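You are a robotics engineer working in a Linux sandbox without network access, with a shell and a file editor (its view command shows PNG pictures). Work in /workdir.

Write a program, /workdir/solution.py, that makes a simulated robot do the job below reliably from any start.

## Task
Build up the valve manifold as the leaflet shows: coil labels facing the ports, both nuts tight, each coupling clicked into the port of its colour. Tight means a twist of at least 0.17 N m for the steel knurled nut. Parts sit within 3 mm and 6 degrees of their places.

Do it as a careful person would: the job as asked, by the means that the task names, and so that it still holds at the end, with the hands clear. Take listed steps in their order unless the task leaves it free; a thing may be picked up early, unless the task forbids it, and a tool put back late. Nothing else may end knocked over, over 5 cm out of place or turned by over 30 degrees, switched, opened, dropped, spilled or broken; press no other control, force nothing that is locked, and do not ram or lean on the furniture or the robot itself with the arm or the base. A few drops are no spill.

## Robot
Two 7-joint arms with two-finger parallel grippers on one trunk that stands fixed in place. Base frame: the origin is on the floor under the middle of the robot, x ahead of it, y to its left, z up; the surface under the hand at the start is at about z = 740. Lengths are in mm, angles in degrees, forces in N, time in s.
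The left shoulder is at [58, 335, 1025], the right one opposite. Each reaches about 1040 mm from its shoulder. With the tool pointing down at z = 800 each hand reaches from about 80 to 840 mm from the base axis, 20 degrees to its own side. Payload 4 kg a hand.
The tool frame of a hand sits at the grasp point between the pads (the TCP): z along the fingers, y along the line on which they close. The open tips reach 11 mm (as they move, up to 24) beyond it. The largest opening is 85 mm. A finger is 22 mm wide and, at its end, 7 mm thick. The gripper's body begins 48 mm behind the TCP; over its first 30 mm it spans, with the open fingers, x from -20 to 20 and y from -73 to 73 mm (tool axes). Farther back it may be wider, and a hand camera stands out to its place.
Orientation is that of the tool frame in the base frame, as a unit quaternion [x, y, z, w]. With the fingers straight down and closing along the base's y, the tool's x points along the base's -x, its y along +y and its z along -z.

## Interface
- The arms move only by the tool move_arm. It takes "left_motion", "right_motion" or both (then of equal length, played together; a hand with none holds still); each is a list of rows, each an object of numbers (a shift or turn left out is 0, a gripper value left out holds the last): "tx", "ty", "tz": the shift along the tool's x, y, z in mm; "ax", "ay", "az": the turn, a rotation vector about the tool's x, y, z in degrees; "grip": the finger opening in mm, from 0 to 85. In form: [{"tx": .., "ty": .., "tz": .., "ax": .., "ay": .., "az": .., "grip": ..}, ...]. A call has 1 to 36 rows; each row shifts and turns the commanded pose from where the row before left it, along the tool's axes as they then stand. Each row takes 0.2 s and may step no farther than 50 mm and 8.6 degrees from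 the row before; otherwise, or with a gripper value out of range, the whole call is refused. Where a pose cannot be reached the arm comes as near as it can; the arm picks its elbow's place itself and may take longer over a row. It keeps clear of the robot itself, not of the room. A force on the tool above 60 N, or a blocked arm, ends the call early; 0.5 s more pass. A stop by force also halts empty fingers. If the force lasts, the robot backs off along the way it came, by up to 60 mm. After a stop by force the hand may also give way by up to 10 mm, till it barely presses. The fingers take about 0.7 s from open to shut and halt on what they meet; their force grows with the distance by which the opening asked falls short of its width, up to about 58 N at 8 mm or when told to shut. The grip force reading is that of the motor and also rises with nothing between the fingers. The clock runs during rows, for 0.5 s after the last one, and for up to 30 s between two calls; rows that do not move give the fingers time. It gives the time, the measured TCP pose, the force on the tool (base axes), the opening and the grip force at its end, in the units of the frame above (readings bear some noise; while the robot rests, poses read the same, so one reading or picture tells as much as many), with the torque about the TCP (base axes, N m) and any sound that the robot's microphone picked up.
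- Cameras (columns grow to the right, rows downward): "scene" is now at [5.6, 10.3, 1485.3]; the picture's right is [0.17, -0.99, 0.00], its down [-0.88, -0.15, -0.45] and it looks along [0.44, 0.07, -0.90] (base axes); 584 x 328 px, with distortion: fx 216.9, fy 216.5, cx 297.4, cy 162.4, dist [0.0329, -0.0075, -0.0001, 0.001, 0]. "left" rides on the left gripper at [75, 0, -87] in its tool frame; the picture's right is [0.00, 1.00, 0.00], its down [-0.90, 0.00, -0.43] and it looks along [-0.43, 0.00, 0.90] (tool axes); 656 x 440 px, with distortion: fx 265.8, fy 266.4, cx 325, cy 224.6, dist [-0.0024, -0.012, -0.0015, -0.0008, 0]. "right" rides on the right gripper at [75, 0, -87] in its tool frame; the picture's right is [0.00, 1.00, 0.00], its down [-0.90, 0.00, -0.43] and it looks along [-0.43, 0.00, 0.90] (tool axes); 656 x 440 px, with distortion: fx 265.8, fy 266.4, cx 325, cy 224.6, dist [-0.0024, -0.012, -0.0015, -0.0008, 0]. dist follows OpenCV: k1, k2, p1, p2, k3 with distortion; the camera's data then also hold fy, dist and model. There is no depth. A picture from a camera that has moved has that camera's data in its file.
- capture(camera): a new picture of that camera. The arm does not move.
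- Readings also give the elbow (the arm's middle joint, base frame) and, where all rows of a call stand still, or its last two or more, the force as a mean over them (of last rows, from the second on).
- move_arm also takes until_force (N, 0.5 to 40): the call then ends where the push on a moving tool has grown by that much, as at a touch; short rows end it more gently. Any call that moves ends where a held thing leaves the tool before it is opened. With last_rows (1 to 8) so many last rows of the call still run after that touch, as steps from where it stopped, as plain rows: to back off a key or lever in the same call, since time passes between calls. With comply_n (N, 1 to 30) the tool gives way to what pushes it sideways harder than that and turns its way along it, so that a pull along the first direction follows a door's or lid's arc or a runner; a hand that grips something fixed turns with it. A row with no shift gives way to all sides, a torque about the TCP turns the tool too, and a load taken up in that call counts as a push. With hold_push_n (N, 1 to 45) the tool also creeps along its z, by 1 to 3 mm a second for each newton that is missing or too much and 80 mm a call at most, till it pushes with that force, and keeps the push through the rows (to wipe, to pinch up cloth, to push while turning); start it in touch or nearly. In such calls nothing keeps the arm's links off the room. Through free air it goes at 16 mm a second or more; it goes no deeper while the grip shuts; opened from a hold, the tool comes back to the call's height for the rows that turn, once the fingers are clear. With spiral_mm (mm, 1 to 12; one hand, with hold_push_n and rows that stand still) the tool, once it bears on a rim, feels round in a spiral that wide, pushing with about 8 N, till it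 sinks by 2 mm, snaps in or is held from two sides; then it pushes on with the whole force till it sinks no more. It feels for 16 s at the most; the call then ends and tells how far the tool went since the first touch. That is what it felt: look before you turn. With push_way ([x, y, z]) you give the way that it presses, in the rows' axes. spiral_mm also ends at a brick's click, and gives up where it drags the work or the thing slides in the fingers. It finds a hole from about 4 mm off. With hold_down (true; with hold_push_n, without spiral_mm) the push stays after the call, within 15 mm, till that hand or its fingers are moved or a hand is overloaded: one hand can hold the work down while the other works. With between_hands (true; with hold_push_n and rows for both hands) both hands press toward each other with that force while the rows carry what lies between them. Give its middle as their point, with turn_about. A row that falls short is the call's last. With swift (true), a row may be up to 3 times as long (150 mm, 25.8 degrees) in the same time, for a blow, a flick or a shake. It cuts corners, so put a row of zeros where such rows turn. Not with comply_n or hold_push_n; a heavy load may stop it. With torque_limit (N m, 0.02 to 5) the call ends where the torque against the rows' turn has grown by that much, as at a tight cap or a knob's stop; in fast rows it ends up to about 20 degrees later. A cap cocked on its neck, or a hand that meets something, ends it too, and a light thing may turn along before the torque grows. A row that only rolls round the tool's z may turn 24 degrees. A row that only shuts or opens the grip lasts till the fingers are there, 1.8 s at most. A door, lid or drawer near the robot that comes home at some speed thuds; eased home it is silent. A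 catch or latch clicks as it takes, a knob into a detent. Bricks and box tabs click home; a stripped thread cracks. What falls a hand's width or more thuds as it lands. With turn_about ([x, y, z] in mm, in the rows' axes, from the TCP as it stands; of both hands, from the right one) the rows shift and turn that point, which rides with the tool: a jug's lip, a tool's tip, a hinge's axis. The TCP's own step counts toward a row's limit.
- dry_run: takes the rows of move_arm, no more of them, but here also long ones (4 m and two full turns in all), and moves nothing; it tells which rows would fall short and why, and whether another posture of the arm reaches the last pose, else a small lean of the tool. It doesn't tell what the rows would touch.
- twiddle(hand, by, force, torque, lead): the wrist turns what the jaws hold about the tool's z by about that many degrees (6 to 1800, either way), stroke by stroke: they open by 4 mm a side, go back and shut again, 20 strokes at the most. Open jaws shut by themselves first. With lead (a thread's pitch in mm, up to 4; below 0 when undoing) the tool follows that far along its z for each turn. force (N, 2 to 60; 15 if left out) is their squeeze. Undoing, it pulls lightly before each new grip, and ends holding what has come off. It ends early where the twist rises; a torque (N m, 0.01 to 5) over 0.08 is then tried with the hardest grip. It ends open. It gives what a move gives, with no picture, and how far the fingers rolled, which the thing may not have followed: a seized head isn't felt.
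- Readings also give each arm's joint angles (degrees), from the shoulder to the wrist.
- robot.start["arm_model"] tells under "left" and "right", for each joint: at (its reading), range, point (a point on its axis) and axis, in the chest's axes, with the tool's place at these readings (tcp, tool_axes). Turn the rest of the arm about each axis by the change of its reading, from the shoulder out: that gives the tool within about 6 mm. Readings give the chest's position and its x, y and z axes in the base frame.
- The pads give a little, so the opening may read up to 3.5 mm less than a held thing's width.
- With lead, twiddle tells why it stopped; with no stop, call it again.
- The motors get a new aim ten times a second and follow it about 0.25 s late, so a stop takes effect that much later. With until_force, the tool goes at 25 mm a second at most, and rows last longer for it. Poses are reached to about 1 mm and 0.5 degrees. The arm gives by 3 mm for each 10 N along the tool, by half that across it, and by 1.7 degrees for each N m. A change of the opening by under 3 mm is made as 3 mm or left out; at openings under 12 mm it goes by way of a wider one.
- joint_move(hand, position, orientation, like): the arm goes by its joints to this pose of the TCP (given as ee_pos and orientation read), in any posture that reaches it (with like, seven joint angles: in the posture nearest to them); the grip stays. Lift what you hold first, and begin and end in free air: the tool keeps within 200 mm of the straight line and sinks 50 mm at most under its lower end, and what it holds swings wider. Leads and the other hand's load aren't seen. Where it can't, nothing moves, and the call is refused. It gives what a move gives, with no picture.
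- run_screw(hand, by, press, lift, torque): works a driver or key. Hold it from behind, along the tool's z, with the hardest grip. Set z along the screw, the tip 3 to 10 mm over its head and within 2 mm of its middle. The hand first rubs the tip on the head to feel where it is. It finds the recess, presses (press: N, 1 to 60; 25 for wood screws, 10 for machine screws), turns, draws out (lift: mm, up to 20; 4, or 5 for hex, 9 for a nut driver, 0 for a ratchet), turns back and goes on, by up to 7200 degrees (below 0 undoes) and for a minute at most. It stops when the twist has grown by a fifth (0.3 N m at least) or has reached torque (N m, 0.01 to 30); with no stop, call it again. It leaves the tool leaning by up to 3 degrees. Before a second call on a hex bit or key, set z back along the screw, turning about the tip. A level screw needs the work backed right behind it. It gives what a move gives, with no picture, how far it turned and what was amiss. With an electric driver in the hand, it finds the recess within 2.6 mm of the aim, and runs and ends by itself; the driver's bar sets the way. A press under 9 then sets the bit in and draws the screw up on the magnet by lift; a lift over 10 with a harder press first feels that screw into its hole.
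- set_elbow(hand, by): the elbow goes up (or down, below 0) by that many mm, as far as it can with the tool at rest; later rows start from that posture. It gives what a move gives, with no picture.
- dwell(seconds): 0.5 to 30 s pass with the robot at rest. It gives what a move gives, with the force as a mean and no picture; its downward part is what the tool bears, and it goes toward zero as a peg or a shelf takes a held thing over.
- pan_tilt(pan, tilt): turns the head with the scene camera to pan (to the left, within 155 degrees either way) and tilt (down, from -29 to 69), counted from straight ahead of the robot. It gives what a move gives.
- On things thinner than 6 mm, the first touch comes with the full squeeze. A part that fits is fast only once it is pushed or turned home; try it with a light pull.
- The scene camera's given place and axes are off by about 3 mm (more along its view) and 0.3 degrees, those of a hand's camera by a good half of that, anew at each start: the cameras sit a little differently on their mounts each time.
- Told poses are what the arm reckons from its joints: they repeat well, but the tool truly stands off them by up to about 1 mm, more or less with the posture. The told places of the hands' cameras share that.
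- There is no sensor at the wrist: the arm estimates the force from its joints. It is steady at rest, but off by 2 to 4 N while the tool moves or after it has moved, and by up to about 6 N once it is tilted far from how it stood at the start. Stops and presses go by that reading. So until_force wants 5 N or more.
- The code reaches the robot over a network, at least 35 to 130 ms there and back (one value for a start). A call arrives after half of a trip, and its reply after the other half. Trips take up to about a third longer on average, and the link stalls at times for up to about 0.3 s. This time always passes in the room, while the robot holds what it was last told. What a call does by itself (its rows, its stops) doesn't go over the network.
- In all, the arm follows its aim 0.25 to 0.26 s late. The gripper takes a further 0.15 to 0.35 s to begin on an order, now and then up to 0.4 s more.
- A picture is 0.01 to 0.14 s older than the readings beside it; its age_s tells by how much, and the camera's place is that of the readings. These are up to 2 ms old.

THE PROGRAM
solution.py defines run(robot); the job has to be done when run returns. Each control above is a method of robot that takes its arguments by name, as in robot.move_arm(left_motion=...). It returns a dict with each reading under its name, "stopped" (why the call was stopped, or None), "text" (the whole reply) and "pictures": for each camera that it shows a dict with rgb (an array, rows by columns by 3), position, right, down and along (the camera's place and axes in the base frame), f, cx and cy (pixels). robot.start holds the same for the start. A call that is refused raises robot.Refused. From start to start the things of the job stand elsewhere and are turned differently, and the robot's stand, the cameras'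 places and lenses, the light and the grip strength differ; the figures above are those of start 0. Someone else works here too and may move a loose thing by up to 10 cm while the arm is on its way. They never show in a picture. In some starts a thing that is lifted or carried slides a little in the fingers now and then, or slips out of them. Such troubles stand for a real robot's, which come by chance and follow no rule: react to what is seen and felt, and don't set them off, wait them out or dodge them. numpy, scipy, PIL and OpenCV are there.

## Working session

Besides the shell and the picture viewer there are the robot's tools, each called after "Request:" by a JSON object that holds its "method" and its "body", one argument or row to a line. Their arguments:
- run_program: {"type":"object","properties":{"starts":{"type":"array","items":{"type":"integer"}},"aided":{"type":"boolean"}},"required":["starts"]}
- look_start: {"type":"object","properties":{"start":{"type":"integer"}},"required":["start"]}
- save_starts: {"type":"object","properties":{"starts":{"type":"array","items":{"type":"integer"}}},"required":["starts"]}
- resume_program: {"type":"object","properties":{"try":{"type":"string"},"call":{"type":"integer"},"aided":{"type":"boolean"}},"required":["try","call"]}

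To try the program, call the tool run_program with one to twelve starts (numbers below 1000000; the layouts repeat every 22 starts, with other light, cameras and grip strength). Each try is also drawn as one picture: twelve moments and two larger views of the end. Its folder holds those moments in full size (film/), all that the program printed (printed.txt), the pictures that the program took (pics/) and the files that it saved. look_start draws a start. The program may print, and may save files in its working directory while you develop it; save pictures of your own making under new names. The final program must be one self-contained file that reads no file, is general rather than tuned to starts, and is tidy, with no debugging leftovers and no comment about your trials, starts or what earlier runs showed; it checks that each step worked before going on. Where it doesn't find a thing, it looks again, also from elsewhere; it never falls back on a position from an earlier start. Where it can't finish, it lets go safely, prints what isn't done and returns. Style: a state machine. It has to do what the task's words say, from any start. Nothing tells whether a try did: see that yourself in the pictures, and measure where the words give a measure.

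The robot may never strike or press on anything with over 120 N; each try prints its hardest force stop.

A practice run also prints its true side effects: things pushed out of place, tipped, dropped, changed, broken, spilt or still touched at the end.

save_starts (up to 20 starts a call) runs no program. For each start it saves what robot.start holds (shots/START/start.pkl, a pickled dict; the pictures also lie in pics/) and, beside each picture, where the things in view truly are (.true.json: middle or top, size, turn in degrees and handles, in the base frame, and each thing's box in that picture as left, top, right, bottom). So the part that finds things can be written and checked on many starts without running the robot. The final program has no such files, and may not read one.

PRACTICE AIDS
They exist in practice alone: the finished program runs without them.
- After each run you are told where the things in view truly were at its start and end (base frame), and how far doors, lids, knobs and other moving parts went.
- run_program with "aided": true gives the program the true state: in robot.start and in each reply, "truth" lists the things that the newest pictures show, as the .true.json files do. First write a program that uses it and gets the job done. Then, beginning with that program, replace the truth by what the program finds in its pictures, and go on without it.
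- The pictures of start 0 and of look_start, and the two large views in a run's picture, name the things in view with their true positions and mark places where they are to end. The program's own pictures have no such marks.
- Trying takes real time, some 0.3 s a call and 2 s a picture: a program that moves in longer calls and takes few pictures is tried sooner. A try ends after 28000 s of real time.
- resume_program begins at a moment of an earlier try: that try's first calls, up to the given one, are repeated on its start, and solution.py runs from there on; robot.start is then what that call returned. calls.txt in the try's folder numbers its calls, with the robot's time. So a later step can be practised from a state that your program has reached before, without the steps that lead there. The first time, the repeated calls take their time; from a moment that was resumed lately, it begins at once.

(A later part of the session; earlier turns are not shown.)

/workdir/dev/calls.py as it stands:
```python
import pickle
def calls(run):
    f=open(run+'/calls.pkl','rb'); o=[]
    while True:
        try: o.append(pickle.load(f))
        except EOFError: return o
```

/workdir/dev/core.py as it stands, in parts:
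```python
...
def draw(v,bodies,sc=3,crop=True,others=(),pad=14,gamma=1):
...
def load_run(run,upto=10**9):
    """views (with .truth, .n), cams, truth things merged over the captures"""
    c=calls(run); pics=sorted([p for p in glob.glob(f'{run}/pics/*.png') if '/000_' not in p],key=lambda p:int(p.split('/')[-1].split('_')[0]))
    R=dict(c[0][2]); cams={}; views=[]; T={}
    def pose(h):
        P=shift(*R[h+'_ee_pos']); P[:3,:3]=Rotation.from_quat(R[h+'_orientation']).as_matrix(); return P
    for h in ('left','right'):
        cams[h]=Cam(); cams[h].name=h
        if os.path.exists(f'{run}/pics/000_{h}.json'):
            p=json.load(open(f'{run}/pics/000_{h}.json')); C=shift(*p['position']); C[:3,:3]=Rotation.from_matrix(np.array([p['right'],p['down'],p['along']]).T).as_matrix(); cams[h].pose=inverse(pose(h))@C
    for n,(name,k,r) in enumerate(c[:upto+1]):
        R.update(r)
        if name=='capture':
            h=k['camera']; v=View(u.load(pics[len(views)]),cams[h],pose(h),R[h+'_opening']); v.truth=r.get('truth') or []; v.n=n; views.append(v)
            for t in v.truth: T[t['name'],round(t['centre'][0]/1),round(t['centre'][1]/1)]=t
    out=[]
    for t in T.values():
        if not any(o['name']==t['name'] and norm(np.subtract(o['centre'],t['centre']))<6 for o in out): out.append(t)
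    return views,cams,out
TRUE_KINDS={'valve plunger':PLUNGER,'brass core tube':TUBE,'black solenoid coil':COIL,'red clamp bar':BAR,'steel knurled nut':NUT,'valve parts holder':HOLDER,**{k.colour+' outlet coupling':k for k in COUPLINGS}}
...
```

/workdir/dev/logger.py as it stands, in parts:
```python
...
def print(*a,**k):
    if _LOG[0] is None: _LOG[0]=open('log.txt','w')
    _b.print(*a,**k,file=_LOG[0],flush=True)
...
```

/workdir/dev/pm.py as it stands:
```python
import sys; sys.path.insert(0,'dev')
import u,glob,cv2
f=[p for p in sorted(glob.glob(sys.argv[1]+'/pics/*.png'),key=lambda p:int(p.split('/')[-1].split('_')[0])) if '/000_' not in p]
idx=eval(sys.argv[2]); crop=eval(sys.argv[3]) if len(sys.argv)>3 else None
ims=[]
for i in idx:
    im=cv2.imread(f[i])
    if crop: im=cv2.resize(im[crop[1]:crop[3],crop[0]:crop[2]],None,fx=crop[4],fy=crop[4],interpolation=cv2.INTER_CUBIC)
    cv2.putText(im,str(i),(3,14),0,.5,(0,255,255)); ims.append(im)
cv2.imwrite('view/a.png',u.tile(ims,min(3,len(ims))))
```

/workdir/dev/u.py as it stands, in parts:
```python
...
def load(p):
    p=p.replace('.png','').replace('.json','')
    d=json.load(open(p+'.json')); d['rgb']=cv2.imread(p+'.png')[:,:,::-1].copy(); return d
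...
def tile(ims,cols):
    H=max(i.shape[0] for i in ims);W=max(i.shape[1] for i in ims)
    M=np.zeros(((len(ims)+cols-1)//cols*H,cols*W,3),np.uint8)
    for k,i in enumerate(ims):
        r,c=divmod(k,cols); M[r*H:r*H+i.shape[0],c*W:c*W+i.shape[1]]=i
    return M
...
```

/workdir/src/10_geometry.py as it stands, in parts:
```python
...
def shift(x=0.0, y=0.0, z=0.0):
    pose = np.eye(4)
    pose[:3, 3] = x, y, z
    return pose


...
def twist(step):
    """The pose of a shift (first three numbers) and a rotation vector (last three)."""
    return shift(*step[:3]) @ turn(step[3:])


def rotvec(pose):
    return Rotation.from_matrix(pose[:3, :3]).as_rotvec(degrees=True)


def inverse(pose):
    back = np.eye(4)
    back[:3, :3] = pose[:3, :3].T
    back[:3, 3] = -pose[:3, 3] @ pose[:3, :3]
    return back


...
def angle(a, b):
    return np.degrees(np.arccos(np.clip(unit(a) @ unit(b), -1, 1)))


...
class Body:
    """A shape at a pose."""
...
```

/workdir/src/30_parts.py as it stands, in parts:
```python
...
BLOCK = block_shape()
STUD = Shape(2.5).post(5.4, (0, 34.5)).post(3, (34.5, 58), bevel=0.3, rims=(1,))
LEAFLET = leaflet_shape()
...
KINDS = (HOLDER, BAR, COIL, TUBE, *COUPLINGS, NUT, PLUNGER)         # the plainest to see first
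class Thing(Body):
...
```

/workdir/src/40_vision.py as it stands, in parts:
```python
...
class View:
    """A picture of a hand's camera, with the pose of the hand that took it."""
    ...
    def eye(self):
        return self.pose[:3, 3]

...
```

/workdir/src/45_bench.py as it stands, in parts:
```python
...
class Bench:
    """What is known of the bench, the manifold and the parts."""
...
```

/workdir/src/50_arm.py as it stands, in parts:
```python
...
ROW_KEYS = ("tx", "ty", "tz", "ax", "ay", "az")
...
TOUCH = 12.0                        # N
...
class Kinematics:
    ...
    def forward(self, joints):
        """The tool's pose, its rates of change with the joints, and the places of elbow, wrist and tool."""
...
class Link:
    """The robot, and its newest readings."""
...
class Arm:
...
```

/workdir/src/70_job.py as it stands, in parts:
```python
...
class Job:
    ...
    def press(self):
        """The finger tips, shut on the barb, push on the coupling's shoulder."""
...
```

```bash
cd /workdir; for r in 0 3; do echo "#### $r"; grep -E "Hitch|SITS|seek|Not done" runs/015_start$r/log.txt | cut -c1-200; done; grep -n -B8 -A6 "above 60\|over 60\|60 N" runs/015_start0/log.txt | cut -c1-260 | head -40
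```

```text
#### 0
 seek 24 11s missing [] doubts | weakest green coupling[463.1,305.9,747.7]:0.55 red coupling[623.7,133.3,747.7]:0.57
SITS plunger 0.58 [ 0.  -0.3 -0.1] [ 0.2 -0.  -0. ]
SITS plunger 0.54 [0.4 0.1 0.8] [-0.2  0.3  0. ]
SITS plunger 0.63 [0.2 0.3 1.1] [-0.2  0.2  0. ]
SITS core tube 0.72 [ 0.1 -0.2  0.9] [-0.1  0.5 -0. ]
SITS core tube 0.77 [ 0.1 -0.3  0.9] [0.  0.4 0. ]
SITS core tube 0.7 [0.1 0.2 0.9] [-0.   0.5 -0. ]
SITS coil 0.67 [-0.2  0.2 -0.7] [-0.3 -0.3  0.1]
SITS coil 0.77 [-0.2  0.3 -0.2] [ 0.2 -0.2 -0.1]
SITS coil 0.7 [-0.3  0.3 -1.1] [-0.5 -0.2  0.2]
SITS clamp bar 0.91 [-0.2 -0.2  0.1] [0.1 0.  0.2]
SITS nut 0.78 [ 0.2 -0.1 -0.5] [0.4 0.1 0. ]
SITS nut 0.75 [-0.3  0.  -0.7] [ 0.1 -0.4 -0. ]
Hitch: the green coupling lies the other way round
Hitch: the fingers met something over the green coupling
Hitch: the fingers met something over the green coupling
Hitch: the fingers met something over the green coupling
Hitch: the fingers met something over the green coupling
SITS green coupling 0.68 [ 0.4 -0.1  3. ] [ 0.5  0.4 -0. ]
SITS green coupling 0.57 [-0.1  0.1  0.4] [ 0.1 -0.3  0. ]
SITS red coupling 0.75 [ 0.3 -0.2  2.7] [0.5 0.5 0. ]
Hitch: the left hand was stopped: stopped in row 15 (left hand): the arm was blocked (upper arm on something outside); the commanded pose is now the measured one
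SITS red coupling 0.52 [-0.1  0.1 -0.5] [-0.1 -0.2  0. ]
 seek 5 1s missing [] doubts | weakest plunger[617.1,-164.0,774.0]:0.51 blue coupling[404.2,74.3,747.7]:0.58
SITS blue coupling 0.22 [-0.   0.1 -0.2] [-0.1  0.1  0. ]
SITS blue coupling 0.62 [-0.1  0.4  0.5] [-0.1 -0.5 -0. ]
#### 3
 seek 24 12s missing [] doubts | weakest green coupling[484.6,283.7,747.3]:0.52 red coupling[616.9,107.3,747.3]:0.52
SITS plunger 0.63 [ 0.1 -0.   0.3] [-0.1  0.1 -0. ]
SITS plunger 0.65 [-0.1  0.2 -0.2] [-0.2 -0.1  0. ]
SITS plunger 0.48 [-0.1 -0.   0.7] [-0.2 -0.2 -0. ]
SITS core tube 0.67 [-0.   0.2  0. ] [-0.2  0.  -0. ]
SITS core tube 0.73 [0.5 0.1 0.9] [ 0.1 -0.2 -0. ]
SITS core tube 0.74 [-0.1  0.5  0.9] [0.  0.4 0. ]
SITS coil 0.64 [ 0.2  0.  -0.1] [ 0.2  0.2 -0.5]
SITS coil 0.82 [ 0.  -0.1 -0.6] [0.2 0.1 0. ]
SITS coil 0.65 [-0.2  0.1 -0.7] [-0.   0.1 -0.5]
SITS clamp bar 0.9 [-0.2  0.5 -0.2] [-0.2 -0.3 -0.2]
SITS nut 0.7 [-0.   0.1 -0.4] [ 0.2  0.1 -0. ]
SITS nut 0.76 [ 0.3  0.1 -0.5] [ 0.2  0.  -0. ]
Hitch: the green coupling lies the other way round
Hitch: the parts holder is not where it was
 seek 5 3s missing [] doubts | weakest blue coupling[458.7,164.6,747.3]:0.48 red coupling[617.6,107.7,747.3]:0.53
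Hitch: the parts holder is not where it was
 seek 5 3s missing [] doubts | weakest blue coupling[458.9,163.3,747.3]:0.48 red coupling[617.6,107.7,747.3]:0.53
Hitch: the parts holder is not where it was
 seek 5 3s missing [] doubts | weakest blue coupling[458.9,165.8,747.3]:0.40 red coupling[617.6,107.7,747.3]:0.53
Hitch: the parts holder is not where it was
 seek 5 3s missing [] doubts | weakest blue coupling[458.7,165.9,747.3]:0.44 red coupling[617.6,107.7,747.3]:0.53
Hitch: the parts holder is not where it was
 seek 5 4s missing [] doubts | weakest blue coupling[459.0,165.8,747.3]:0.46 red coupling[617.6,107.7,747.3]:0.53
Hitch: the parts holder is not where it was
 seek 5 4s missing [] doubts | weakest blue coupling[458.3,165.0,747.3]:0.39 red coupling[617.6,107.7,747.3]:0.53
Hitch: the parts holder is not where it was
 seek 5 4s missing [] doubts | weakest blue coupling[458.6,165.4,747.3]:0.46 red coupling[617.6,107.7,747.3]:0.53
Hitch: the parts holder is not where it was
Not done: fit green coupling
Not done: click in green coupling
Not done: fit red coupling
Not done: click in red coupling
Not done: fit blue coupling
Not done: click in blue coupling
Not done: check the assembly 
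715-   #344 t=590.7  r {20} p=[574.2,-109.6,882.8] yaw=-179.9 tilt=0.4 F=[-0.8,1.6,1.5] T=[0.04,-0.22,0.02] o=24.8 g=0.0 j=[25,42,4,76,-3,62,-21] rt=2.7 hardest press of base, trunk or arm so far: 34 N stops so far: 1
716-   #345 capture right pic105
717- review gone: | ok:
718- as_seen [573.4,-110.1,763.9] [0.3,-0.1,0.4]
719-   #346 t=592.4  r {5} p=[573.2,-110.0,845.0] yaw=-179.9 tilt=0.4 F=[-2.8,1.3,0.9] T=[-0.01,-0.47,0.17] o=24.8 g=0.1 j=[25,44,4,79,-3,57,-21] rt=1.0 hardest press of base, trunk or arm so far: 34 N stops so far: 1
720-   #347 t=594.3  r {7,until_force: 12.0} p=[574.1,-110.0,823.1] yaw=-179.9 tilt=0.2 F=[-0.1,0.1,1.4] T=[0.15,-0.09,0.25] o=24.8 g=0.0 j=[25,46,3,79,-3,55,-21] rt=1.3 hardest press of base, trunk or arm so far: 34 N stops so far: 1
721- lower short 0.6 lat [0.7,0.1]
722-   #348 t=595.6  r {1} p=[574.5,-109.7,825.3] yaw=-179.9 tilt=0.2 F=[0.2,-0.5,5.1] T=[0.21,0.0,0.04] o=7.7 g=57.0 j=[25,46,3,79,-3,55,-21] rt=1.2 hardest press of base, trunk or arm so far: 34 N stops so far: 1
723:   #349 t=598.0  r {36,hold_push_n: 45.0,comply_n: 2} p=[573.3,-109.9,816.1] yaw=-179.7 tilt=1.2 F=[-5.8,-0.6,3.0] T=[0.04,-0.06,0.19] o=7.7 g=57.1 j=[26,46,4,81,-2,52,-21] rt=3.1 heard: snap hardest press of base, trunk or arm so far: 34 N stops so far: 2
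724:   #350 t=602.6  r {20,hold_push_n: 1,comply_n: 2} p=[573.7,-109.8,816.2] yaw=-179.7 tilt=0.6 F=[-0.8,0.4,0.4] T=[0.23,-0.12,0.21] o=7.7 g=58.0 j=[25,46,4,80,-3,53,-21] rt=6.2 hardest press of base, trunk or arm so far: 34 N stops so far: 2, the hardest at
725:   #351 t=603.9  r {1} p=[574.0,-109.9,819.6] yaw=-179.8 tilt=0.4 F=[-2.5,1.2,0.7] T=[0.02,-0.44,0.3] o=26.9 g=0.0 j=[25,46,4,80,-3,53,-21] rt=1.3 hardest press of base, trunk or arm so far: 34 N stops so far: 2, the hardest at 60 N
726:   #352 t=605.6  r {6} p=[573.4,-110.3,879.4] yaw=-179.8 tilt=0.4 F=[-1.9,-0.5,1.1] T=[0.12,-0.21,0.02] o=26.9 g=0.1 j=[25,42,4,77,-2,61,-21] rt=1.1 hardest press of base, trunk or arm so far: 34 N stops so far: 2, the hardest at 60 N
727-   #353 capture right pic106
728- as_seen [573.0,-110.1,759.4] [-0.0,-0.1,0.9]
729-SITS red coupling 0.52 [-0.1  0.1 -0.5] [-0.1 -0.2  0. ]
730-== next_task click in red coupling
731-== choose fit blue coupling
732- plan 1s blue coupling[675.0,199.6,747.7]:0.72 home=False  left lean 0/0 cost 0.1,0.1 to [415.0,77.5,765.0]
733-== approach fit blue coupling
734:   #354 t=611.7  r {20} p=[380.0,-590.2,1009.4] yaw=-150.1 tilt=0.2 F=[-0.8,0.5,1.8] T=[0.08,-0.03,0.13] o=26.9 g=0.0 j=[-30,16,12,94,-3,70,73] rt=3.3 hardest press of base, trunk or arm so far: 34 N stops so far: 2, the hardest at 60 N
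735:   #355 t=616.1  l {17} p=[673.4,201.9,824.9] yaw=-217.4 tilt=0.1 F=[0.5,-1.1,-0.9] T=[-0.08,0.03,0.09] o=35.5 g=0.0 j=[10,55,-4,61,4,65,24] rt=2.5 hardest press of base, trunk or arm so far: 34 N stops so far: 2, the hardest at 60 N
736-   #356 capture left pic107
737- review gone: | ok: part:0.78 blue:0.59
738- pinpoint True [675.3,199.3,747.8] moved [0.0,-0.0,0.0] sharp 0.54
739:   #357 t=618.4  l {8,until_force: 12.0} p=[673.6,200.9,790.2] yaw=-218.5 tilt=0.1 F=[0.9,-0.5,2.0] T=[-0.18,0.07,0.19] o=35.5 g=0.2 j=[10,57,-4,62,4,61,24] rt=1.3 hardest press of base, trunk or arm so far: 34 N stops so far: 2, the hardest at 60 N
740- lower short 0.1 lat [0.3,0.0]
741-   #358 capture left pic108
742- pinpoint True [675.1,199.4,747.9] moved [-0.2,0.1,0.2] sharp 0.51
743:   #359 t=620.2  l {6,until_force: 12.0} p=[673.4,201.2,764.5] yaw=-218.5 tilt=0.1 F=[0.4,-0.9,2.0] T=[-0.01,0.06,0.16] o=35.5 g=0.1 j=[10,59,-4,63,4,58,24] rt=1.1 hardest press of base, trunk or arm so far: 34 N stops so far: 2, the hardest at 60 N
744- lower short -0.7 lat [0.3,0.2]
745-   #360 capture left pic109
746- pinpoint True [675.0,199.4,748.1] moved [-0.0,-0.0,0.2] sharp 0.51
747-== grasp fit blue coupling
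748:   #361 t=621.6  l {1} p=[673.1,201.2,765.6] yaw=-218.5 tilt=0.1 F=[0.3,-0.9,2.2] T=[-0.04,0.02,0.16] o=16.0 g=57.8 j=[10,59,-4,63,4,58,24] rt=1.0 hardest press of base, trunk or arm so far: 34 N stops so far: 2, the hardest at 60 N
749:   #362 t=623.3  l {6} p=[673.3,201.4,825.6] yaw=-218.5 tilt=0.1 F=[0.3,-1.1,-0.2] T=[-0.04,0.07,0.15] o=16.0 g=57.7 j=[10,55,-5,60,4,65,24] rt=1.6 hardest press of base, trunk or arm so far: 34 N stops so far: 2, the hardest at 60 N
750-== carry fit blue coupling
751:   #363 t=626.5  l {13} p=[415.4,77.6,824.4] yaw=-269.8 tilt=0.1 F=[-0.1,0.0,0.6] T=[-0.1,0.01,0.21] o=16.0 g=57.5 j=[23,35,-18,106,16,41,40] rt=3.0 hardest press of base, trunk or arm so far: 34 N stops so far: 2, the hardest at 60 N
752-   #364 capture left pic110
753- review gone: | ok: part:0.78
754-== set_down fit blue coupling
```

```bash
cd /workdir && cat > dev/lg.sh <<'E'
# usage: lg.sh run pattern before after [max]
grep -E -m${5:-1} -B$3 -A$4 "$2" /workdir/runs/$1/log.txt | sed -E 's/ hardest press.*//; s/ stops so far.*//; s/ T=\[[^]]*\]//; s/ rt=[0-9.]*//; s/until_force: /uf/; s/the force on the tool changed by as much as was asked.*/TOUCH/; s/ g=[-0-9.]*//; s/^ +/ /' | cut -c1-230
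E
bash dev/lg.sh 015_start0 "Hitch: the left hand" 8 8; echo; bash dev/lg.sh 015_start0 "Hitch: the fingers met" 7 0 2;  echo; bash dev/lg.sh 015_start3 "Hitch: the parts" 5 0 1
```

```text
 #338 t=569.2  l {6} p=[548.5,-103.2,861.4] yaw=-194.8 tilt=59.6 F=[1.1,-1.8,-1.7] o=26.9 j=[82,53,36,111,-42,-25,-8]
== verify fit red coupling
 #339 capture left pic104
 as_seen [573.0,-109.8,764.0] [-0.0,0.3,0.5]
SITS red coupling 0.75 [ 0.3 -0.2  2.7] [0.5 0.5 0. ]
== next_task fit red coupling
== press click in red coupling
 #340 t=576.4  l {19} p=[452.0,233.3,1012.1] yaw=-206.7 tilt=15.5 F=[-0.4,-1.3,-1.2] o=26.9 j=[-48,36,-96,109,-132,-68,146] the left upper arm leant on something, up to 46 N
Hitch: the left hand was stopped: stopped in row 15 (left hand): the arm was blocked (upper arm on something outside); the commanded pose is now the measured one
== recover click in red coupling
== search click in red coupling
== press click in red coupling
 #341 t=577.4  l {2} p=[451.9,233.3,1012.0] yaw=-206.8 tilt=15.5 F=[-0.6,-1.2,-1.1] o=26.9 j=[-48,36,-96,109,-132,-68,146]
 #342 t=585.2 joint_move l {position: [420.0,350.0,1010.0],like: [-2.36,9.78,0.0,102.66,-0.0,67.56,32.37],orientation: [0.97,-0.26,-0.0,-0.0]} p=[419.8,349.8,1009.9] yaw=-209.9 tilt=0.1 F=[-0.6,-1.3,-1.0] o=26.9 j=[-5,10,-2,103,0,
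 #343 t=586.2  l {2} p=[419.8,349.7,1009.9] yaw=-209.9 tilt=0.1 F=[-0.6,-1.1,-0.9] o=26.9 j=[-5,10,-2,103,0,67,33]
 #344 t=590.7  r {20} p=[574.2,-109.6,882.8] yaw=-179.9 tilt=0.4 F=[-0.8,1.6,1.5] o=24.8 j=[25,42,4,76,-3,62,-21]
 #345 capture right pic105

 pinpoint True [463.8,305.3,747.6] moved [0.0,-0.0,-0.1] sharp 0.60
 #268 t=442.9  l {9,uf12.0} p=[458.2,315.5,797.4] yaw=-61.3 tilt=30.0 F=[-2.0,-0.6,0.6] o=36.4 j=[-39,39,-25,125,-47,19,-54]
 lower short -0.4 lat [0.2,-0.3]
 #269 capture left pic86
 pinpoint True [464.0,305.3,747.5] moved [0.2,0.0,-0.2] sharp 0.54
 #270 t=445.0  l {7,uf12.0} p=[459.8,313.7,776.8] yaw=-61.4 tilt=29.9 F=[-0.6,-0.9,0.8] o=36.4 j=[-40,44,-28,126,-49,14,-50] the left upper arm leant on something, up to 28 N
 lower short 4.1 lat [1.6,-2.1]
Hitch: the fingers met something over the green coupling
--
 pinpoint True [463.8,305.4,747.4] moved [0.0,-0.0,-0.0] sharp 0.57
 #274 t=452.0  l {9,uf12.0} p=[458.3,316.2,797.5] yaw=-60.9 tilt=30.1 F=[-0.2,-1.3,-0.3] o=36.4 j=[-39,39,-24,125,-49,20,-53]
 lower short -0.1 lat [0.4,0.3]
 #275 capture left pic88
 pinpoint True [463.9,305.4,747.5] moved [0.1,-0.0,0.0] sharp 0.57
 #276 t=453.8  l {6,uf12.0} p=[460.6,316.5,775.5] yaw=-61.0 tilt=29.9 F=[-0.3,0.4,0.9] o=36.4 j=[-40,44,-27,125,-50,14,-49] the left upper arm leant on something, up to 20 N
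 lower short 2.8 lat [2.5,0.6]
Hitch: the fingers met something over the green coupling

 plan 1s green coupling[484.4,283.3,747.4]:0.56 home=True  left lean 30/60 cost 1.6,6.8 to [549.3,-157.7,797.7]
== approach fit green coupling
 #273 t=474.9  l {14} p=[478.5,294.1,832.6] yaw=-61.1 tilt=30.0 F=[0.8,1.5,-0.9] o=36.4 j=[-31,33,-19,122,-47,26,-61]
 #274 capture left pic86
 review gone: parts holder[611.3,193.7,748.6]:0.00 | ok: gree:0.58 blue:0.48
Hitch: the parts holder is not where it was
```

```bash
cd /workdir && cat > dev/t_ik.py <<'E'
from core import *
class R:
    def __init__(s,st): s.start=st
out=[]
for run in sys.argv[1:]:
    c=calls(run); L=Link(R(c[0][2])); A={h:Arm(L,h) for h in('left','right')}
    for n,(name,k,r) in enumerate(c):
        h='left' if 'left_motion' in k else 'right'
        if name=='move_arm' and len(k[h+'_motion'])>3 and 'hold_push_n' not in k and not r['stopped']:
            a=A[h]; K=a.kinematics; q=a.joints; T=K.forward(q)[0]; qs=[q]; ys=[]
            for row in k[h+'_motion']:
                T=T@twist(np.array([row.get(x,0) for x in ROW_KEYS],float))
                for _ in range(3):
                    t,J,pl=K.forward(q); e=np.r_[T[:3,3]-t[:3,3],rotvec(T@inverse(t))]; q=q+J.T@np.linalg.solve(J@J.T+1e-4*np.eye(6),e)
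                qs.append(q); ys.append(pl[0,1])
            qs=np.array(qs); err=norm(K.forward(q)[2][0]-r[h+'_elbow'])
            out.append((err,run[5:],n,h,np.abs(qs[:,[1,3,5]]).min(0).round(),np.abs(qs).max(0).round(),round(max(ys))))
        L.readings.update(r)
out.sort(key=lambda o:-o[0]); print(len(out))
for o in out[:14]: print(round(o[0]),*o[1:])
E
python3 dev/t_ik.py runs/015_start0 runs/015_start3; python3 dev/pm.py runs/015_start3 "[86,87]"
```

```text
380
43 015_start3 273 left [27. 72. 32.] [ 41.  60.  35. 122.  57.  88. 134.] 410
12 015_start0 298 left [ 28. 100.   4.] [ 45.  55.  58. 133.  61.  59.  62.] 487
9 015_start3 268 left [10. 62. 68.] [ 39.  61.  35. 103.  11. 107. 137.] 337
8 015_start0 282 left [ 39. 126.  13.] [ 41.  45.  28. 126.  53.  18.  51.] 529
7 015_start0 220 right [44. 24. 60.] [13. 69. 17. 73.  3. 85. 77.] -247
6 015_start0 283 left [ 32. 125.  14.] [ 40.  44.  28. 126.  52.  26.  57.] 509
6 015_start0 42 left [10. 53. 52.] [ 15.  47.  21. 104.   6.  70. 149.] 328
6 015_start3 142 right [50. 65. 61.] [ 12.  54.  20.  68.  17.  68. 149.] -266
5 015_start3 310 left [60. 44. 83.] [  3.  64.  56.  55.  46.  88. 132.] 359
5 015_start0 335 left [ 59. 110.  30.] [ 79.  61.  32. 110.  41.  32.  14.] -25
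5 015_start3 84 right [52. 70. 56.] [23. 53.  3. 71.  3. 59. 86.] -205
5 015_start0 406 left [10. 32. 68.] [ 34.  54.  18. 102.  10.  96.  42.] 356
5 015_start3 37 right [40. 47. 63.] [ 18.  55.  22.  80.  15.  79. 144.] -230
5 015_start3 51 right [46. 64. 52.] [  9.  48.   8.  66.   8.  53. 148.] -316
```

View /workdir/view/a.png

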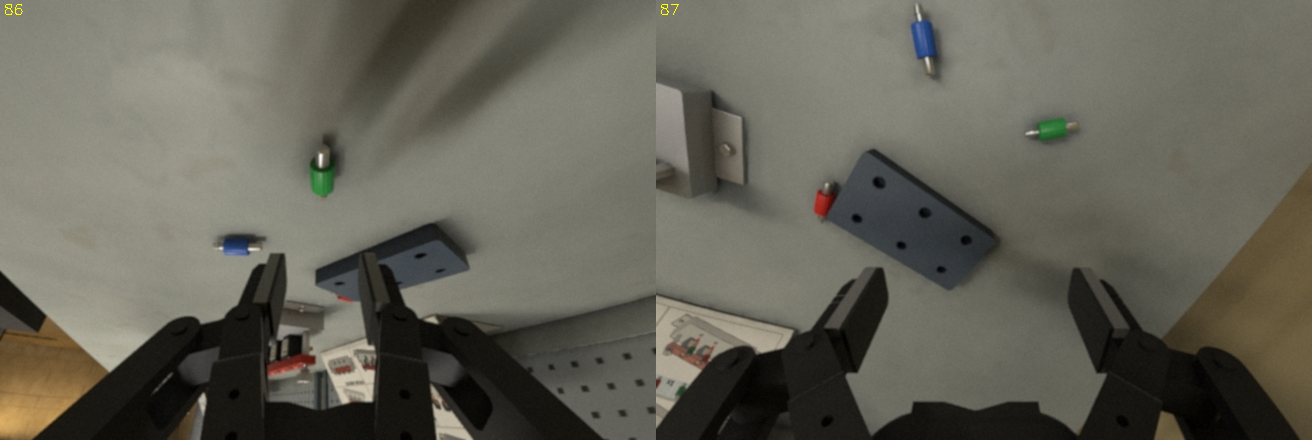

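```bash
cd /workdir && cat > /tmp/a.py <<'E'
import sys; sys.path.insert(0,'/workdir/dev')
from core import *
class R:
    def __init__(s,st): s.start=st
for run,N in (('runs/015_start0',340),('runs/015_start3',273)):
    c=calls(run); L=Link(R(c[0][2])); A={h:Arm(L,h) for h in('left','right')}
    for n,(name,k,r) in enumerate(c):
        if n==N:
            h='left'; a=A[h]; K=a.kinematics; q=a.joints; T=K.forward(q)[0]; print(q)
            for row in k[h+'_motion']:
                T=T@twist(np.array([row.get(x,0) for x in ROW_KEYS],float))
                for _ in range(3):
                    t,J,pl=K.forward(q); e=np.r_[T[:3,3]-t[:3,3],rotvec(T@inverse(t))]; q=q+J.T@np.linalg.solve(J@J.T+1e-4*np.eye(6),e)
                print(q.round(),pl[0].round(),pl[2].round())
            print('real',r['left_joint angles'],r['left_elbow'])
        L.readings.update(r)
E
python3 /tmp/a.py
```

```text
[ 81.5  52.6  36.  110.9 -42.  -24.7  -8.2]
[ 84.  49.  39. 111. -43. -21.  -5.] [ 103.   11. 1296.] [ 548. -104.  890.]
[ 86.  47.  44. 110. -45. -17.  -2.] [  88.   22. 1311.] [ 548. -104.  920.]
[ 89.  45.  49. 110. -47. -12.   1.] [  70.   32. 1321.] [ 548. -104.  950.]
[ 93.  43.  56. 108. -49.  -6.   4.] [  51.   38. 1327.] [ 548. -104.  980.]
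[ 97.  43.  63. 107. -51.   0.   6.] [  32.   40. 1329.] [ 548. -104. 1010.]
[ 97.  37.  65. 111. -47.   5.   9.] [  38.   74. 1358.] [ 537.  -62. 1010.]
[ 97.  32.  68. 113. -43.  10.  12.] [  42.  105. 1380.] [ 525.  -21. 1010.]
[ 97.  27.  71. 115. -39.  17.  15.] [  46.  134. 1397.] [ 514.   20. 1010.]
[ 97.  23.  75. 116. -34.  23.  18.] [  51.  161. 1410.] [ 502.   61. 1010.]
[ 95.  19.  79. 116. -30.  30.  21.] [  57.  187. 1421.] [ 490.  102. 1010.]
[ 93.  16.  81. 115. -25.  37.  24.] [  64.  209. 1428.] [ 479.  144. 1010.]
[ 88.  13.  81. 114. -22.  44.  28.] [  74.  227. 1433.] [ 467.  185. 1010.]
[ 81.  12.  80. 112. -20.  51.  33.] [  85.  236. 1434.] [ 456.  226. 1010.]
[ 72.  13.  77. 110. -19.  58.  40.] [ 101.  236. 1433.] [ 444.  267. 1010.]
[ 62.  15.  75. 107. -19.  65.  48.] [ 123.  231. 1429.] [ 432.  309. 1010.]
[ 53.  18.  73. 104. -18.  71.  56.] [ 151.  227. 1423.] [ 421.  350. 1010.]
[ 53.  18.  73. 104. -18.  71.  56.] [ 151.  227. 1423.] [ 421.  350. 1010.]
[ 53.  18.  73. 104. -18.  71.  56.] [ 151.  227. 1423.] [ 421.  350. 1010.]
[ 53.  18.  73. 104. -18.  71.  56.] [ 151.  227. 1423.] [ 421.  350. 1010.]
real [-48.2, 36.0, -96.4, 108.8, -131.8, -67.5, 145.6] [212.0, 518.9, 1369.0]
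[  40.6   59.7   34.7   71.5    1.2   88.5 -134.3]
[  41.   60.   35.   72.    1.   88. -134.] [ 341.   97. 1234.] [493. 270. 851.]
[  40.   54.   34.   78.   -1.   81. -133.] [ 329.  116. 1268.] [492. 272. 851.]
[  38.   49.   33.   84.   -3.   74. -130.] [ 316.  138. 1298.] [490. 275. 851.]
[  36.   44.   32.   90.   -5.   66. -127.] [ 303.  163. 1325.] [489. 277. 851.]
[  33.   39.   30.   96.   -8.   59. -123.] [ 290.  190. 1348.] [487. 279. 851.]
[  28.   35.   27.  101.  -12.   53. -117.] [ 279.  220. 1367.] [486. 282. 851.]
[  22.   32.   23.  106.  -17.   46. -109.] [ 269.  252. 1382.] [485. 284. 851.]
[ 14.  29.  18. 111. -24.  41. -99.] [ 261.  286. 1392.] [483. 286. 851.]
[  4.  27.  12. 115. -33.  37. -87.] [ 255.  322. 1398.] [482. 289. 851.]
[ -7.  27.   4. 119. -44.  35. -72.] [ 252.  360. 1398.] [480. 291. 851.]
[-19.  29.  -3. 122. -54.  35. -56.] [ 252.  401. 1393.] [479. 294. 851.]
[-19.  29.  -3. 122. -54.  35. -56.] [ 252.  401. 1393.] [479. 294. 851.]
[-20.  32.  -5. 122. -57.  32. -52.] [ 266.  410. 1383.] [479. 294. 833.]
[-20.  32.  -5. 122. -57.  32. -52.] [ 266.  410. 1383.] [479. 294. 833.]
real [-30.6, 33.4, -19.4, 122.1, -46.9, 25.7, -61.3] [254.9, 452.0, 1377.0]
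```

```bash
cd /workdir && cat >> dev/core.py <<'E'
def states(run):
    f=open(run+'/states.pkl','rb'); o=[]
    while True:
        try: o.append(pickle.load(f))
        except (EOFError,pickle.UnpicklingError): return o
BYNAME={k.name:k for k in KINDS}
class Run:
    """a logged job run: .S states, .C calls, view(n), bench(state), truth(n)"""
    def __init__(s,run):
        s.run=run if '/' in run else 'runs/'+run; s.C=calls(s.run); s.S=states(s.run)
        pics=sorted([p for p in glob.glob(f'{s.run}/pics/*.png') if '/000_' not in p],key=lambda p:int(p.split('/')[-1].split('_')[0]))
        s.caps=[n for n,c in enumerate(s.C) if c[0]=='capture']; s.pics=dict(zip(s.caps,pics))
        s.cams={h:Body(None,p) for h,p in s.S[-1]['cams'].items()}; s.R=[]; R={}
        for c in s.C: R={**R,**c[2]}; s.R.append(R)
    def pose(s,n,h):
        P=shift(*s.R[n][h+'_ee_pos']); P[:3,:3]=Rotation.from_quat(s.R[n][h+'_orientation']).as_matrix(); return P
    def state(s,n): return [x for x in s.S if x['n']<n][-1]
    def view(s,n):
        h=s.C[n][1]['camera']; st=s.state(n); load=None if st['load'] is None else Body(BYNAME[st['thing'][0]].shape,st['load'])
        return View(u.load(s.pics[n]),s.cams[h],s.pose(n,h),float(np.clip(s.R[n][h+'_opening'],0,86)),load)
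    def bench(s,st):
        B=Bench(); B.manifold=[Body(sh,p) for sh,p in zip((BLOCK,STUD,STUD),st['block'])]; B.leaflet=[Body(LEAFLET,p) for p in st['leaflet']]; M=st['block'][0]; B.height=M[2,3]-30; B.wall=M[1,3]+700; B.ports=st['ports']; B.area=M[:2, 3] + (-380, -520), M[:2, 3] + (260, 540)
        for k,p,f in st['things']: t=Thing(BYNAME[k],p); t.fitted=f; B.things.append(t)
        return B
    def truth(s,n,kind,near):
        T=[t for t in s.C[n][2].get('truth') or [] if TRUE_KINDS.get(t['name']) is kind]
        return min(T,key=lambda t:norm(np.subtract(t['centre'],near)),default=None)
E
cat > dev/t_truth.py <<'E'
from core import *
for run in sys.argv[1:]:
    R=Run(run); o=[]
    for n in R.caps:
        st=R.state(n)
        if st['state']=='carry':
            k=BYNAME[st['thing'][0]]; T=R.pose(n,st['arm']); b=Body(k.shape,T@st['load']); t=R.truth(n,k,b.middle)
            if t: o.append(f"\n{n} {k.name[:5]} held {((t['centre']-b.middle)@T[:3,:3]).round(1)} tilt {t['tilt']-angle(b.pose[:3,2],Z):.0f}")
        if st['state']=='verify':
            k=BYNAME[st['thing'][0]]; b=Body(k.shape,st['slot']); t=R.truth(n,k,b.middle)
            if t: o.append(f"| placed {(t['centre']-b.middle).round(1)} tilt {t['tilt']} yaw {t['yaw']}")
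    print(run,*o)
E
python3 dev/t_truth.py 015_start0; python3 - <<'E'
import sys; sys.path.insert(0,'/workdir/dev')
from calls import calls
c=calls('/workdir/runs/015_start0'); print(c[339][2]['truth'][3])
E
grep -A1 "hold_push_n: 45" runs/015_start0/log.txt | cut -c1-200
```

```text
015_start0 
65 plung held [0.3 0.  0.4] tilt -0 | placed [ 0. -0.  0.] tilt 0 yaw 40.0 
85 plung held [-0.   0.3 -0.1] tilt -0 | placed [-0. -0.  0.] tilt 0 yaw -125.0 
102 plung held [ 0.1 -0.5 -0.2] tilt -0 | placed [-0.1 -1.   0. ] tilt 0 yaw 31.0 
119 core  held [-0.  -0.3  0.1] tilt -0 | placed [ 0. -0.  0.] tilt 0 yaw -28.0 
136 core  held [ 0.  -0.4  0.1] tilt -0 | placed [-0. -0.  0.] tilt 0 yaw 67.0 
153 core  held [ 0.6  0.2 -0.6] tilt -0 | placed [-0.1 -0.   0. ] tilt 0 yaw 21.0 
170 coil held [-0.4 -0.3  0.8] tilt -0 | placed [ 0.4 -0.   0. ] tilt 0 yaw -90.0 
187 coil held [ 0.  -0.4  0.3] tilt -0 | placed [ 0.4 -0.   0. ] tilt 0 yaw -90.0 
204 coil held [ 0.2  0.2 -0.8] tilt -0 | placed [ 1.3 -0.   0. ] tilt 0 yaw -90.0 
221 clamp held [ 0.1 -0.4  0.6] tilt -0 | placed [-0. -0.  0.] tilt 0 yaw -90.0 
238 nut held [ 1.  -0.  -0.2] tilt -0 | placed [ 0.1 -0.  -0.7] tilt 0 yaw 44.0 
255 nut held [ 1.  -0.4 -0.4] tilt -0 | placed [-0.1 -0.  -0.7] tilt 0 yaw 16.0 
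299 green held [ 0.2  0.  -0.5] tilt -0 | placed [0.9 0.  3. ] tilt 1 yaw 165.0 
332 red c held [-0.1  0.1 -0.7] tilt 1 | placed [-0.  0.  4.] tilt 1 yaw 164.0 
364 blue  held [-0.1  0.4 -0.1] tilt 0 
397 blue  held [ 0.4 -0.   0.9] tilt -0 | placed [0. 0. 3.] tilt 0 yaw -102.0
{'name': 'black solenoid coil', 'centre': [624.0, -164.0, 788.0], 'size': [32.0, 49.0, 36.0], 'yaw': -90.0, 'tilt': 0, 'foot_top_z': [770.0, 806.0]}
   #317 t=527.4  r {36,hold_push_n: 45.0,comply_n: 2} p=[572.3,-164.1,816.2] yaw=-179.3 tilt=1.3 F=[-2.0,0.1,43.1] T=[0.16,-0.33,0.15] o=7.7 g=57.3 j=[22,44,7,86,-6,49,-12] rt=11.2 heard: snap hardest
   #318 t=532.0  r {20,hold_push_n: 1,comply_n: 2} p=[572.4,-163.9,816.3] yaw=-179.3 tilt=0.3 F=[-1.4,0.4,2.4] T=[0.13,-0.2,0.13] o=7.7 g=57.4 j=[22,45,7,85,-6,51,-13] rt=6.8 hardest press of base, tr
--
   #349 t=598.0  r {36,hold_push_n: 45.0,comply_n: 2} p=[573.3,-109.9,816.1] yaw=-179.7 tilt=1.2 F=[-5.8,-0.6,3.0] T=[0.04,-0.06,0.19] o=7.7 g=57.1 j=[26,46,4,81,-2,52,-21] rt=3.1 heard: snap hardest 
   #350 t=602.6  r {20,hold_push_n: 1,comply_n: 2} p=[573.7,-109.8,816.2] yaw=-179.7 tilt=0.6 F=[-0.8,0.4,0.4] T=[0.23,-0.12,0.21] o=7.7 g=58.0 j=[25,46,4,80,-3,53,-21] rt=6.2 hardest press of base, t
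--
   #411 t=728.6  l {36,hold_push_n: 45.0,comply_n: 2} p=[574.0,-55.4,815.9] yaw=-180.6 tilt=1.1 F=[1.1,0.2,44.6] T=[-0.12,0.1,0.05] o=7.7 g=57.7 j=[32,58,-12,56,10,67,-41] rt=10.5 heard: snap hardest 
   #412 t=733.1  l {20,hold_push_n: 1,comply_n: 2} p=[573.8,-55.3,816.0] yaw=-180.6 tilt=1.4 F=[2.3,-2.7,1.1] T=[-0.34,0.08,0.08] o=7.7 g=57.7 j=[32,59,-12,55,9,68,-41] rt=6.5 hardest press of base, t
```

```bash
cd /workdir && bash dev/lg.sh 015_start0 "== set_down fit (green|red|blue)" 0 10 4 | grep -v "^=="; grep -A4 "== set_down" runs/015_start*/log.txt | grep -o "lower short.*" | tr '\n' ';'; python3 - <<'E'
import sys; sys.path.insert(0,'/workdir/dev')
from core import *
R=Run('015_start0'); ims=[]
for n in R.caps:
    st=R.state(n)
    if n>290 and st['home'] and st['state'] in('carry','verify'):
        v=R.view(n); k=BYNAME[st['thing'][0]]; ims.append(draw(v,v.held or [Body(k.shape,st['slot'])],1,crop=False))
cv2.imwrite('view/a.png',u.tile(ims[::2]+ims[1::2],3))
E
```

```text
 #300 t=490.8  l {5} p=[549.6,-156.9,815.3] yaw=-194.9 tilt=60.2 F=[-0.8,-0.8,1.4] o=15.6 j=[47,60,-22,99,-57,-60,34]
 #301 t=491.7  l {2} p=[548.7,-157.2,809.9] yaw=-194.9 tilt=60.2 F=[-1.9,-1.7,1.6] o=15.6 j=[47,60,-22,99,-57,-60,33]
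 #302 t=493.8  l {8,uf12.0} p=[549.9,-158.1,802.2] yaw=-194.8 tilt=60.5 F=[-2.2,0.4,5.8] o=15.6 j=[48,61,-21,99,-56,-61,33]
 lower short 5.9 lat [1.2,-0.6]
 #303 t=494.8  l {2} p=[550.1,-157.9,802.3] yaw=-194.9 tilt=60.1 F=[0.7,-3.3,1.2] o=15.6 j=[47,61,-21,99,-56,-60,33]
 #304 t=496.1  l {4,uf12.0} p=[549.8,-157.9,801.3] yaw=-194.8 tilt=60.5 F=[-3.1,0.2,8.0] o=15.6 j=[48,61,-21,99,-56,-61,33]
 lower short 5.0 lat [-0.2,-0.4]
 #305 t=496.9  l {1} p=[549.9,-157.8,801.5] yaw=-195.0 tilt=60.2 F=[1.5,-4.2,0.7] o=15.6 j=[48,61,-21,99,-56,-60,33]
 #306 t=498.2  l {1} p=[549.5,-157.4,800.9] yaw=-195.1 tilt=60.2 F=[-0.4,-1.1,-0.4] o=26.9 j=[48,61,-21,99,-56,-60,33]
--
 #333 t=562.3  l {5} p=[548.6,-103.3,814.5] yaw=-194.8 tilt=60.0 F=[0.9,0.4,-1.0] o=15.6 j=[80,59,32,110,-41,-30,-12]
 #334 t=563.2  l {2} p=[548.5,-103.6,809.5] yaw=-194.8 tilt=60.0 F=[-0.2,-2.0,1.4] o=15.6 j=[79,59,32,110,-41,-30,-13]
 #335 t=565.6  l {9,uf12.0} p=[548.1,-103.5,801.0] yaw=-194.8 tilt=60.1 F=[-1.3,1.2,8.2] o=15.6 j=[79,60,31,110,-41,-32,-14]
 lower short 5.6 lat [-0.1,-0.3]
 #336 t=566.3  l {1} p=[548.2,-103.5,801.2] yaw=-194.8 tilt=59.6 F=[1.2,-0.7,1.7] o=15.6 j=[79,60,31,110,-41,-31,-14]
 #337 t=567.5  l {1} p=[548.2,-103.5,801.0] yaw=-194.8 tilt=59.6 F=[0.6,-0.5,0.9] o=26.9 j=[79,60,31,110,-41,-31,-14]
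 #338 t=569.2  l {6} p=[548.5,-103.2,861.4] yaw=-194.8 tilt=59.6 F=[1.1,-1.8,-1.7] o=26.9 j=[82,53,36,111,-42,-25,-8]
--
 #365 t=628.3  l {6} p=[414.9,78.0,775.1] yaw=-269.8 tilt=0.0 F=[0.4,-1.2,3.3] o=16.0 j=[24,41,-16,108,18,34,38]
 #366 t=629.2  l {2} p=[414.9,77.7,770.1] yaw=-269.8 tilt=0.0 F=[1.3,-1.1,1.8] o=16.0 j=[25,41,-16,108,19,33,38]
 #367 t=630.8  l {5,uf12.0} p=[415.9,76.9,765.8] yaw=89.7 tilt=0.1 F=[1.0,-1.5,7.3] o=16.0 j=[25,42,-15,108,19,33,38]
 lower short 3.1 lat [0.9,-0.7]
 #368 t=631.5  l {1} p=[415.9,77.0,765.8] yaw=89.7 tilt=0.2 F=[2.1,-2.0,1.1] o=16.0 j=[25,42,-15,108,19,33,38]
 #369 t=632.7  l {1} p=[415.9,77.0,765.8] yaw=89.7 tilt=0.2 F=[2.1,-2.1,0.6] o=36.0 j=[25,42,-15,108,19,33,38]
 #370 t=634.4  l {6} p=[415.5,77.4,825.7] yaw=89.8 tilt=0.2 F=[-0.1,-0.8,0.7] o=36.0 j=[23,35,-18,106,16,42,40]
 #371 capture left pic111
--
 #398 t=696.8  r {5} p=[555.5,-56.7,818.2] yaw=0.1 tilt=44.9 F=[-2.0,1.4,2.9] o=15.6 j=[43,43,-1,118,116,34,26]
 #399 t=697.7  r {2} p=[555.2,-56.7,813.4] yaw=0.1 tilt=44.9 F=[-1.7,-0.1,0.0] o=15.6 j=[43,43,-2,118,117,35,25]
 #400 t=700.1  r {9,uf12.0} p=[554.8,-56.1,803.7] yaw=-0.3 tilt=45.6 F=[-3.9,0.5,9.4] o=15.6 j=[43,45,-3,118,119,37,22]
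 lower short 4.8 lat [-0.3,0.2]
 #401 t=700.8  r {1} p=[555.0,-56.1,803.8] yaw=-0.4 tilt=45.4 F=[-1.3,1.9,2.5] o=15.6 j=[43,45,-2,118,118,37,22]
 #402 t=702.0  r {1} p=[555.2,-56.0,803.0] yaw=-0.2 tilt=45.0 F=[-0.8,2.9,0.5] o=27.2 j=[43,45,-2,118,118,36,22]
 #403 t=703.7  r {6} p=[555.2,-55.9,863.5] yaw=-0.4 tilt=45.2 F=[-0.9,1.5,0.3] o=27.2 j=[46,36,2,117,105,30,37]
lower short 1.7 lat [0.1,-0.5];lower short 2.2 lat [0.3,-0.2];lower short 1.8 lat [-0.1,0.1];lower short 2.1 lat [0.3,0.4];lower short 2.0 lat [-0.1,0.1];lower short 1.7 lat [0.4,0.0];lower short 2.6 lat [0.2,0.3];lower short 2.8 lat [0.6,0.3];lower short 2.0 lat [-0.1,0.2];lower short 2.8 lat [0.2,0.8];lower short 1.3 lat [0.2,-0.6];lower short 1.5 lat [-0.3,-0.6];lower short 5.9 lat [1.2,-0.6];lower short 5.6 lat [-0.1,-0.3];lower short 3.1 lat [0.9,-0.7];lower short 4.8 lat [-0.3,0.2];lower short 2.2 lat [0.3,0.0];lower short 1.8 lat [0.6,0.1];lower short 1.9 lat [0.2,0.1];lower short 2.7 lat [0.1,-0.1];lower short 2.6 lat [-0.2,-0.2];lower short 2.8 lat [0.2,-0.3];lower short 2.6 lat [0.4,-0.5];lower short 2.5 lat [-0.2,0.2];lower short 1.8 lat [0.7,-0.0];lower short 3.5 lat [0.3,0.1];lower short 1.7 lat [-0.2,-0.3];lower short 1.6 lat [-0.3,-0.1];
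```

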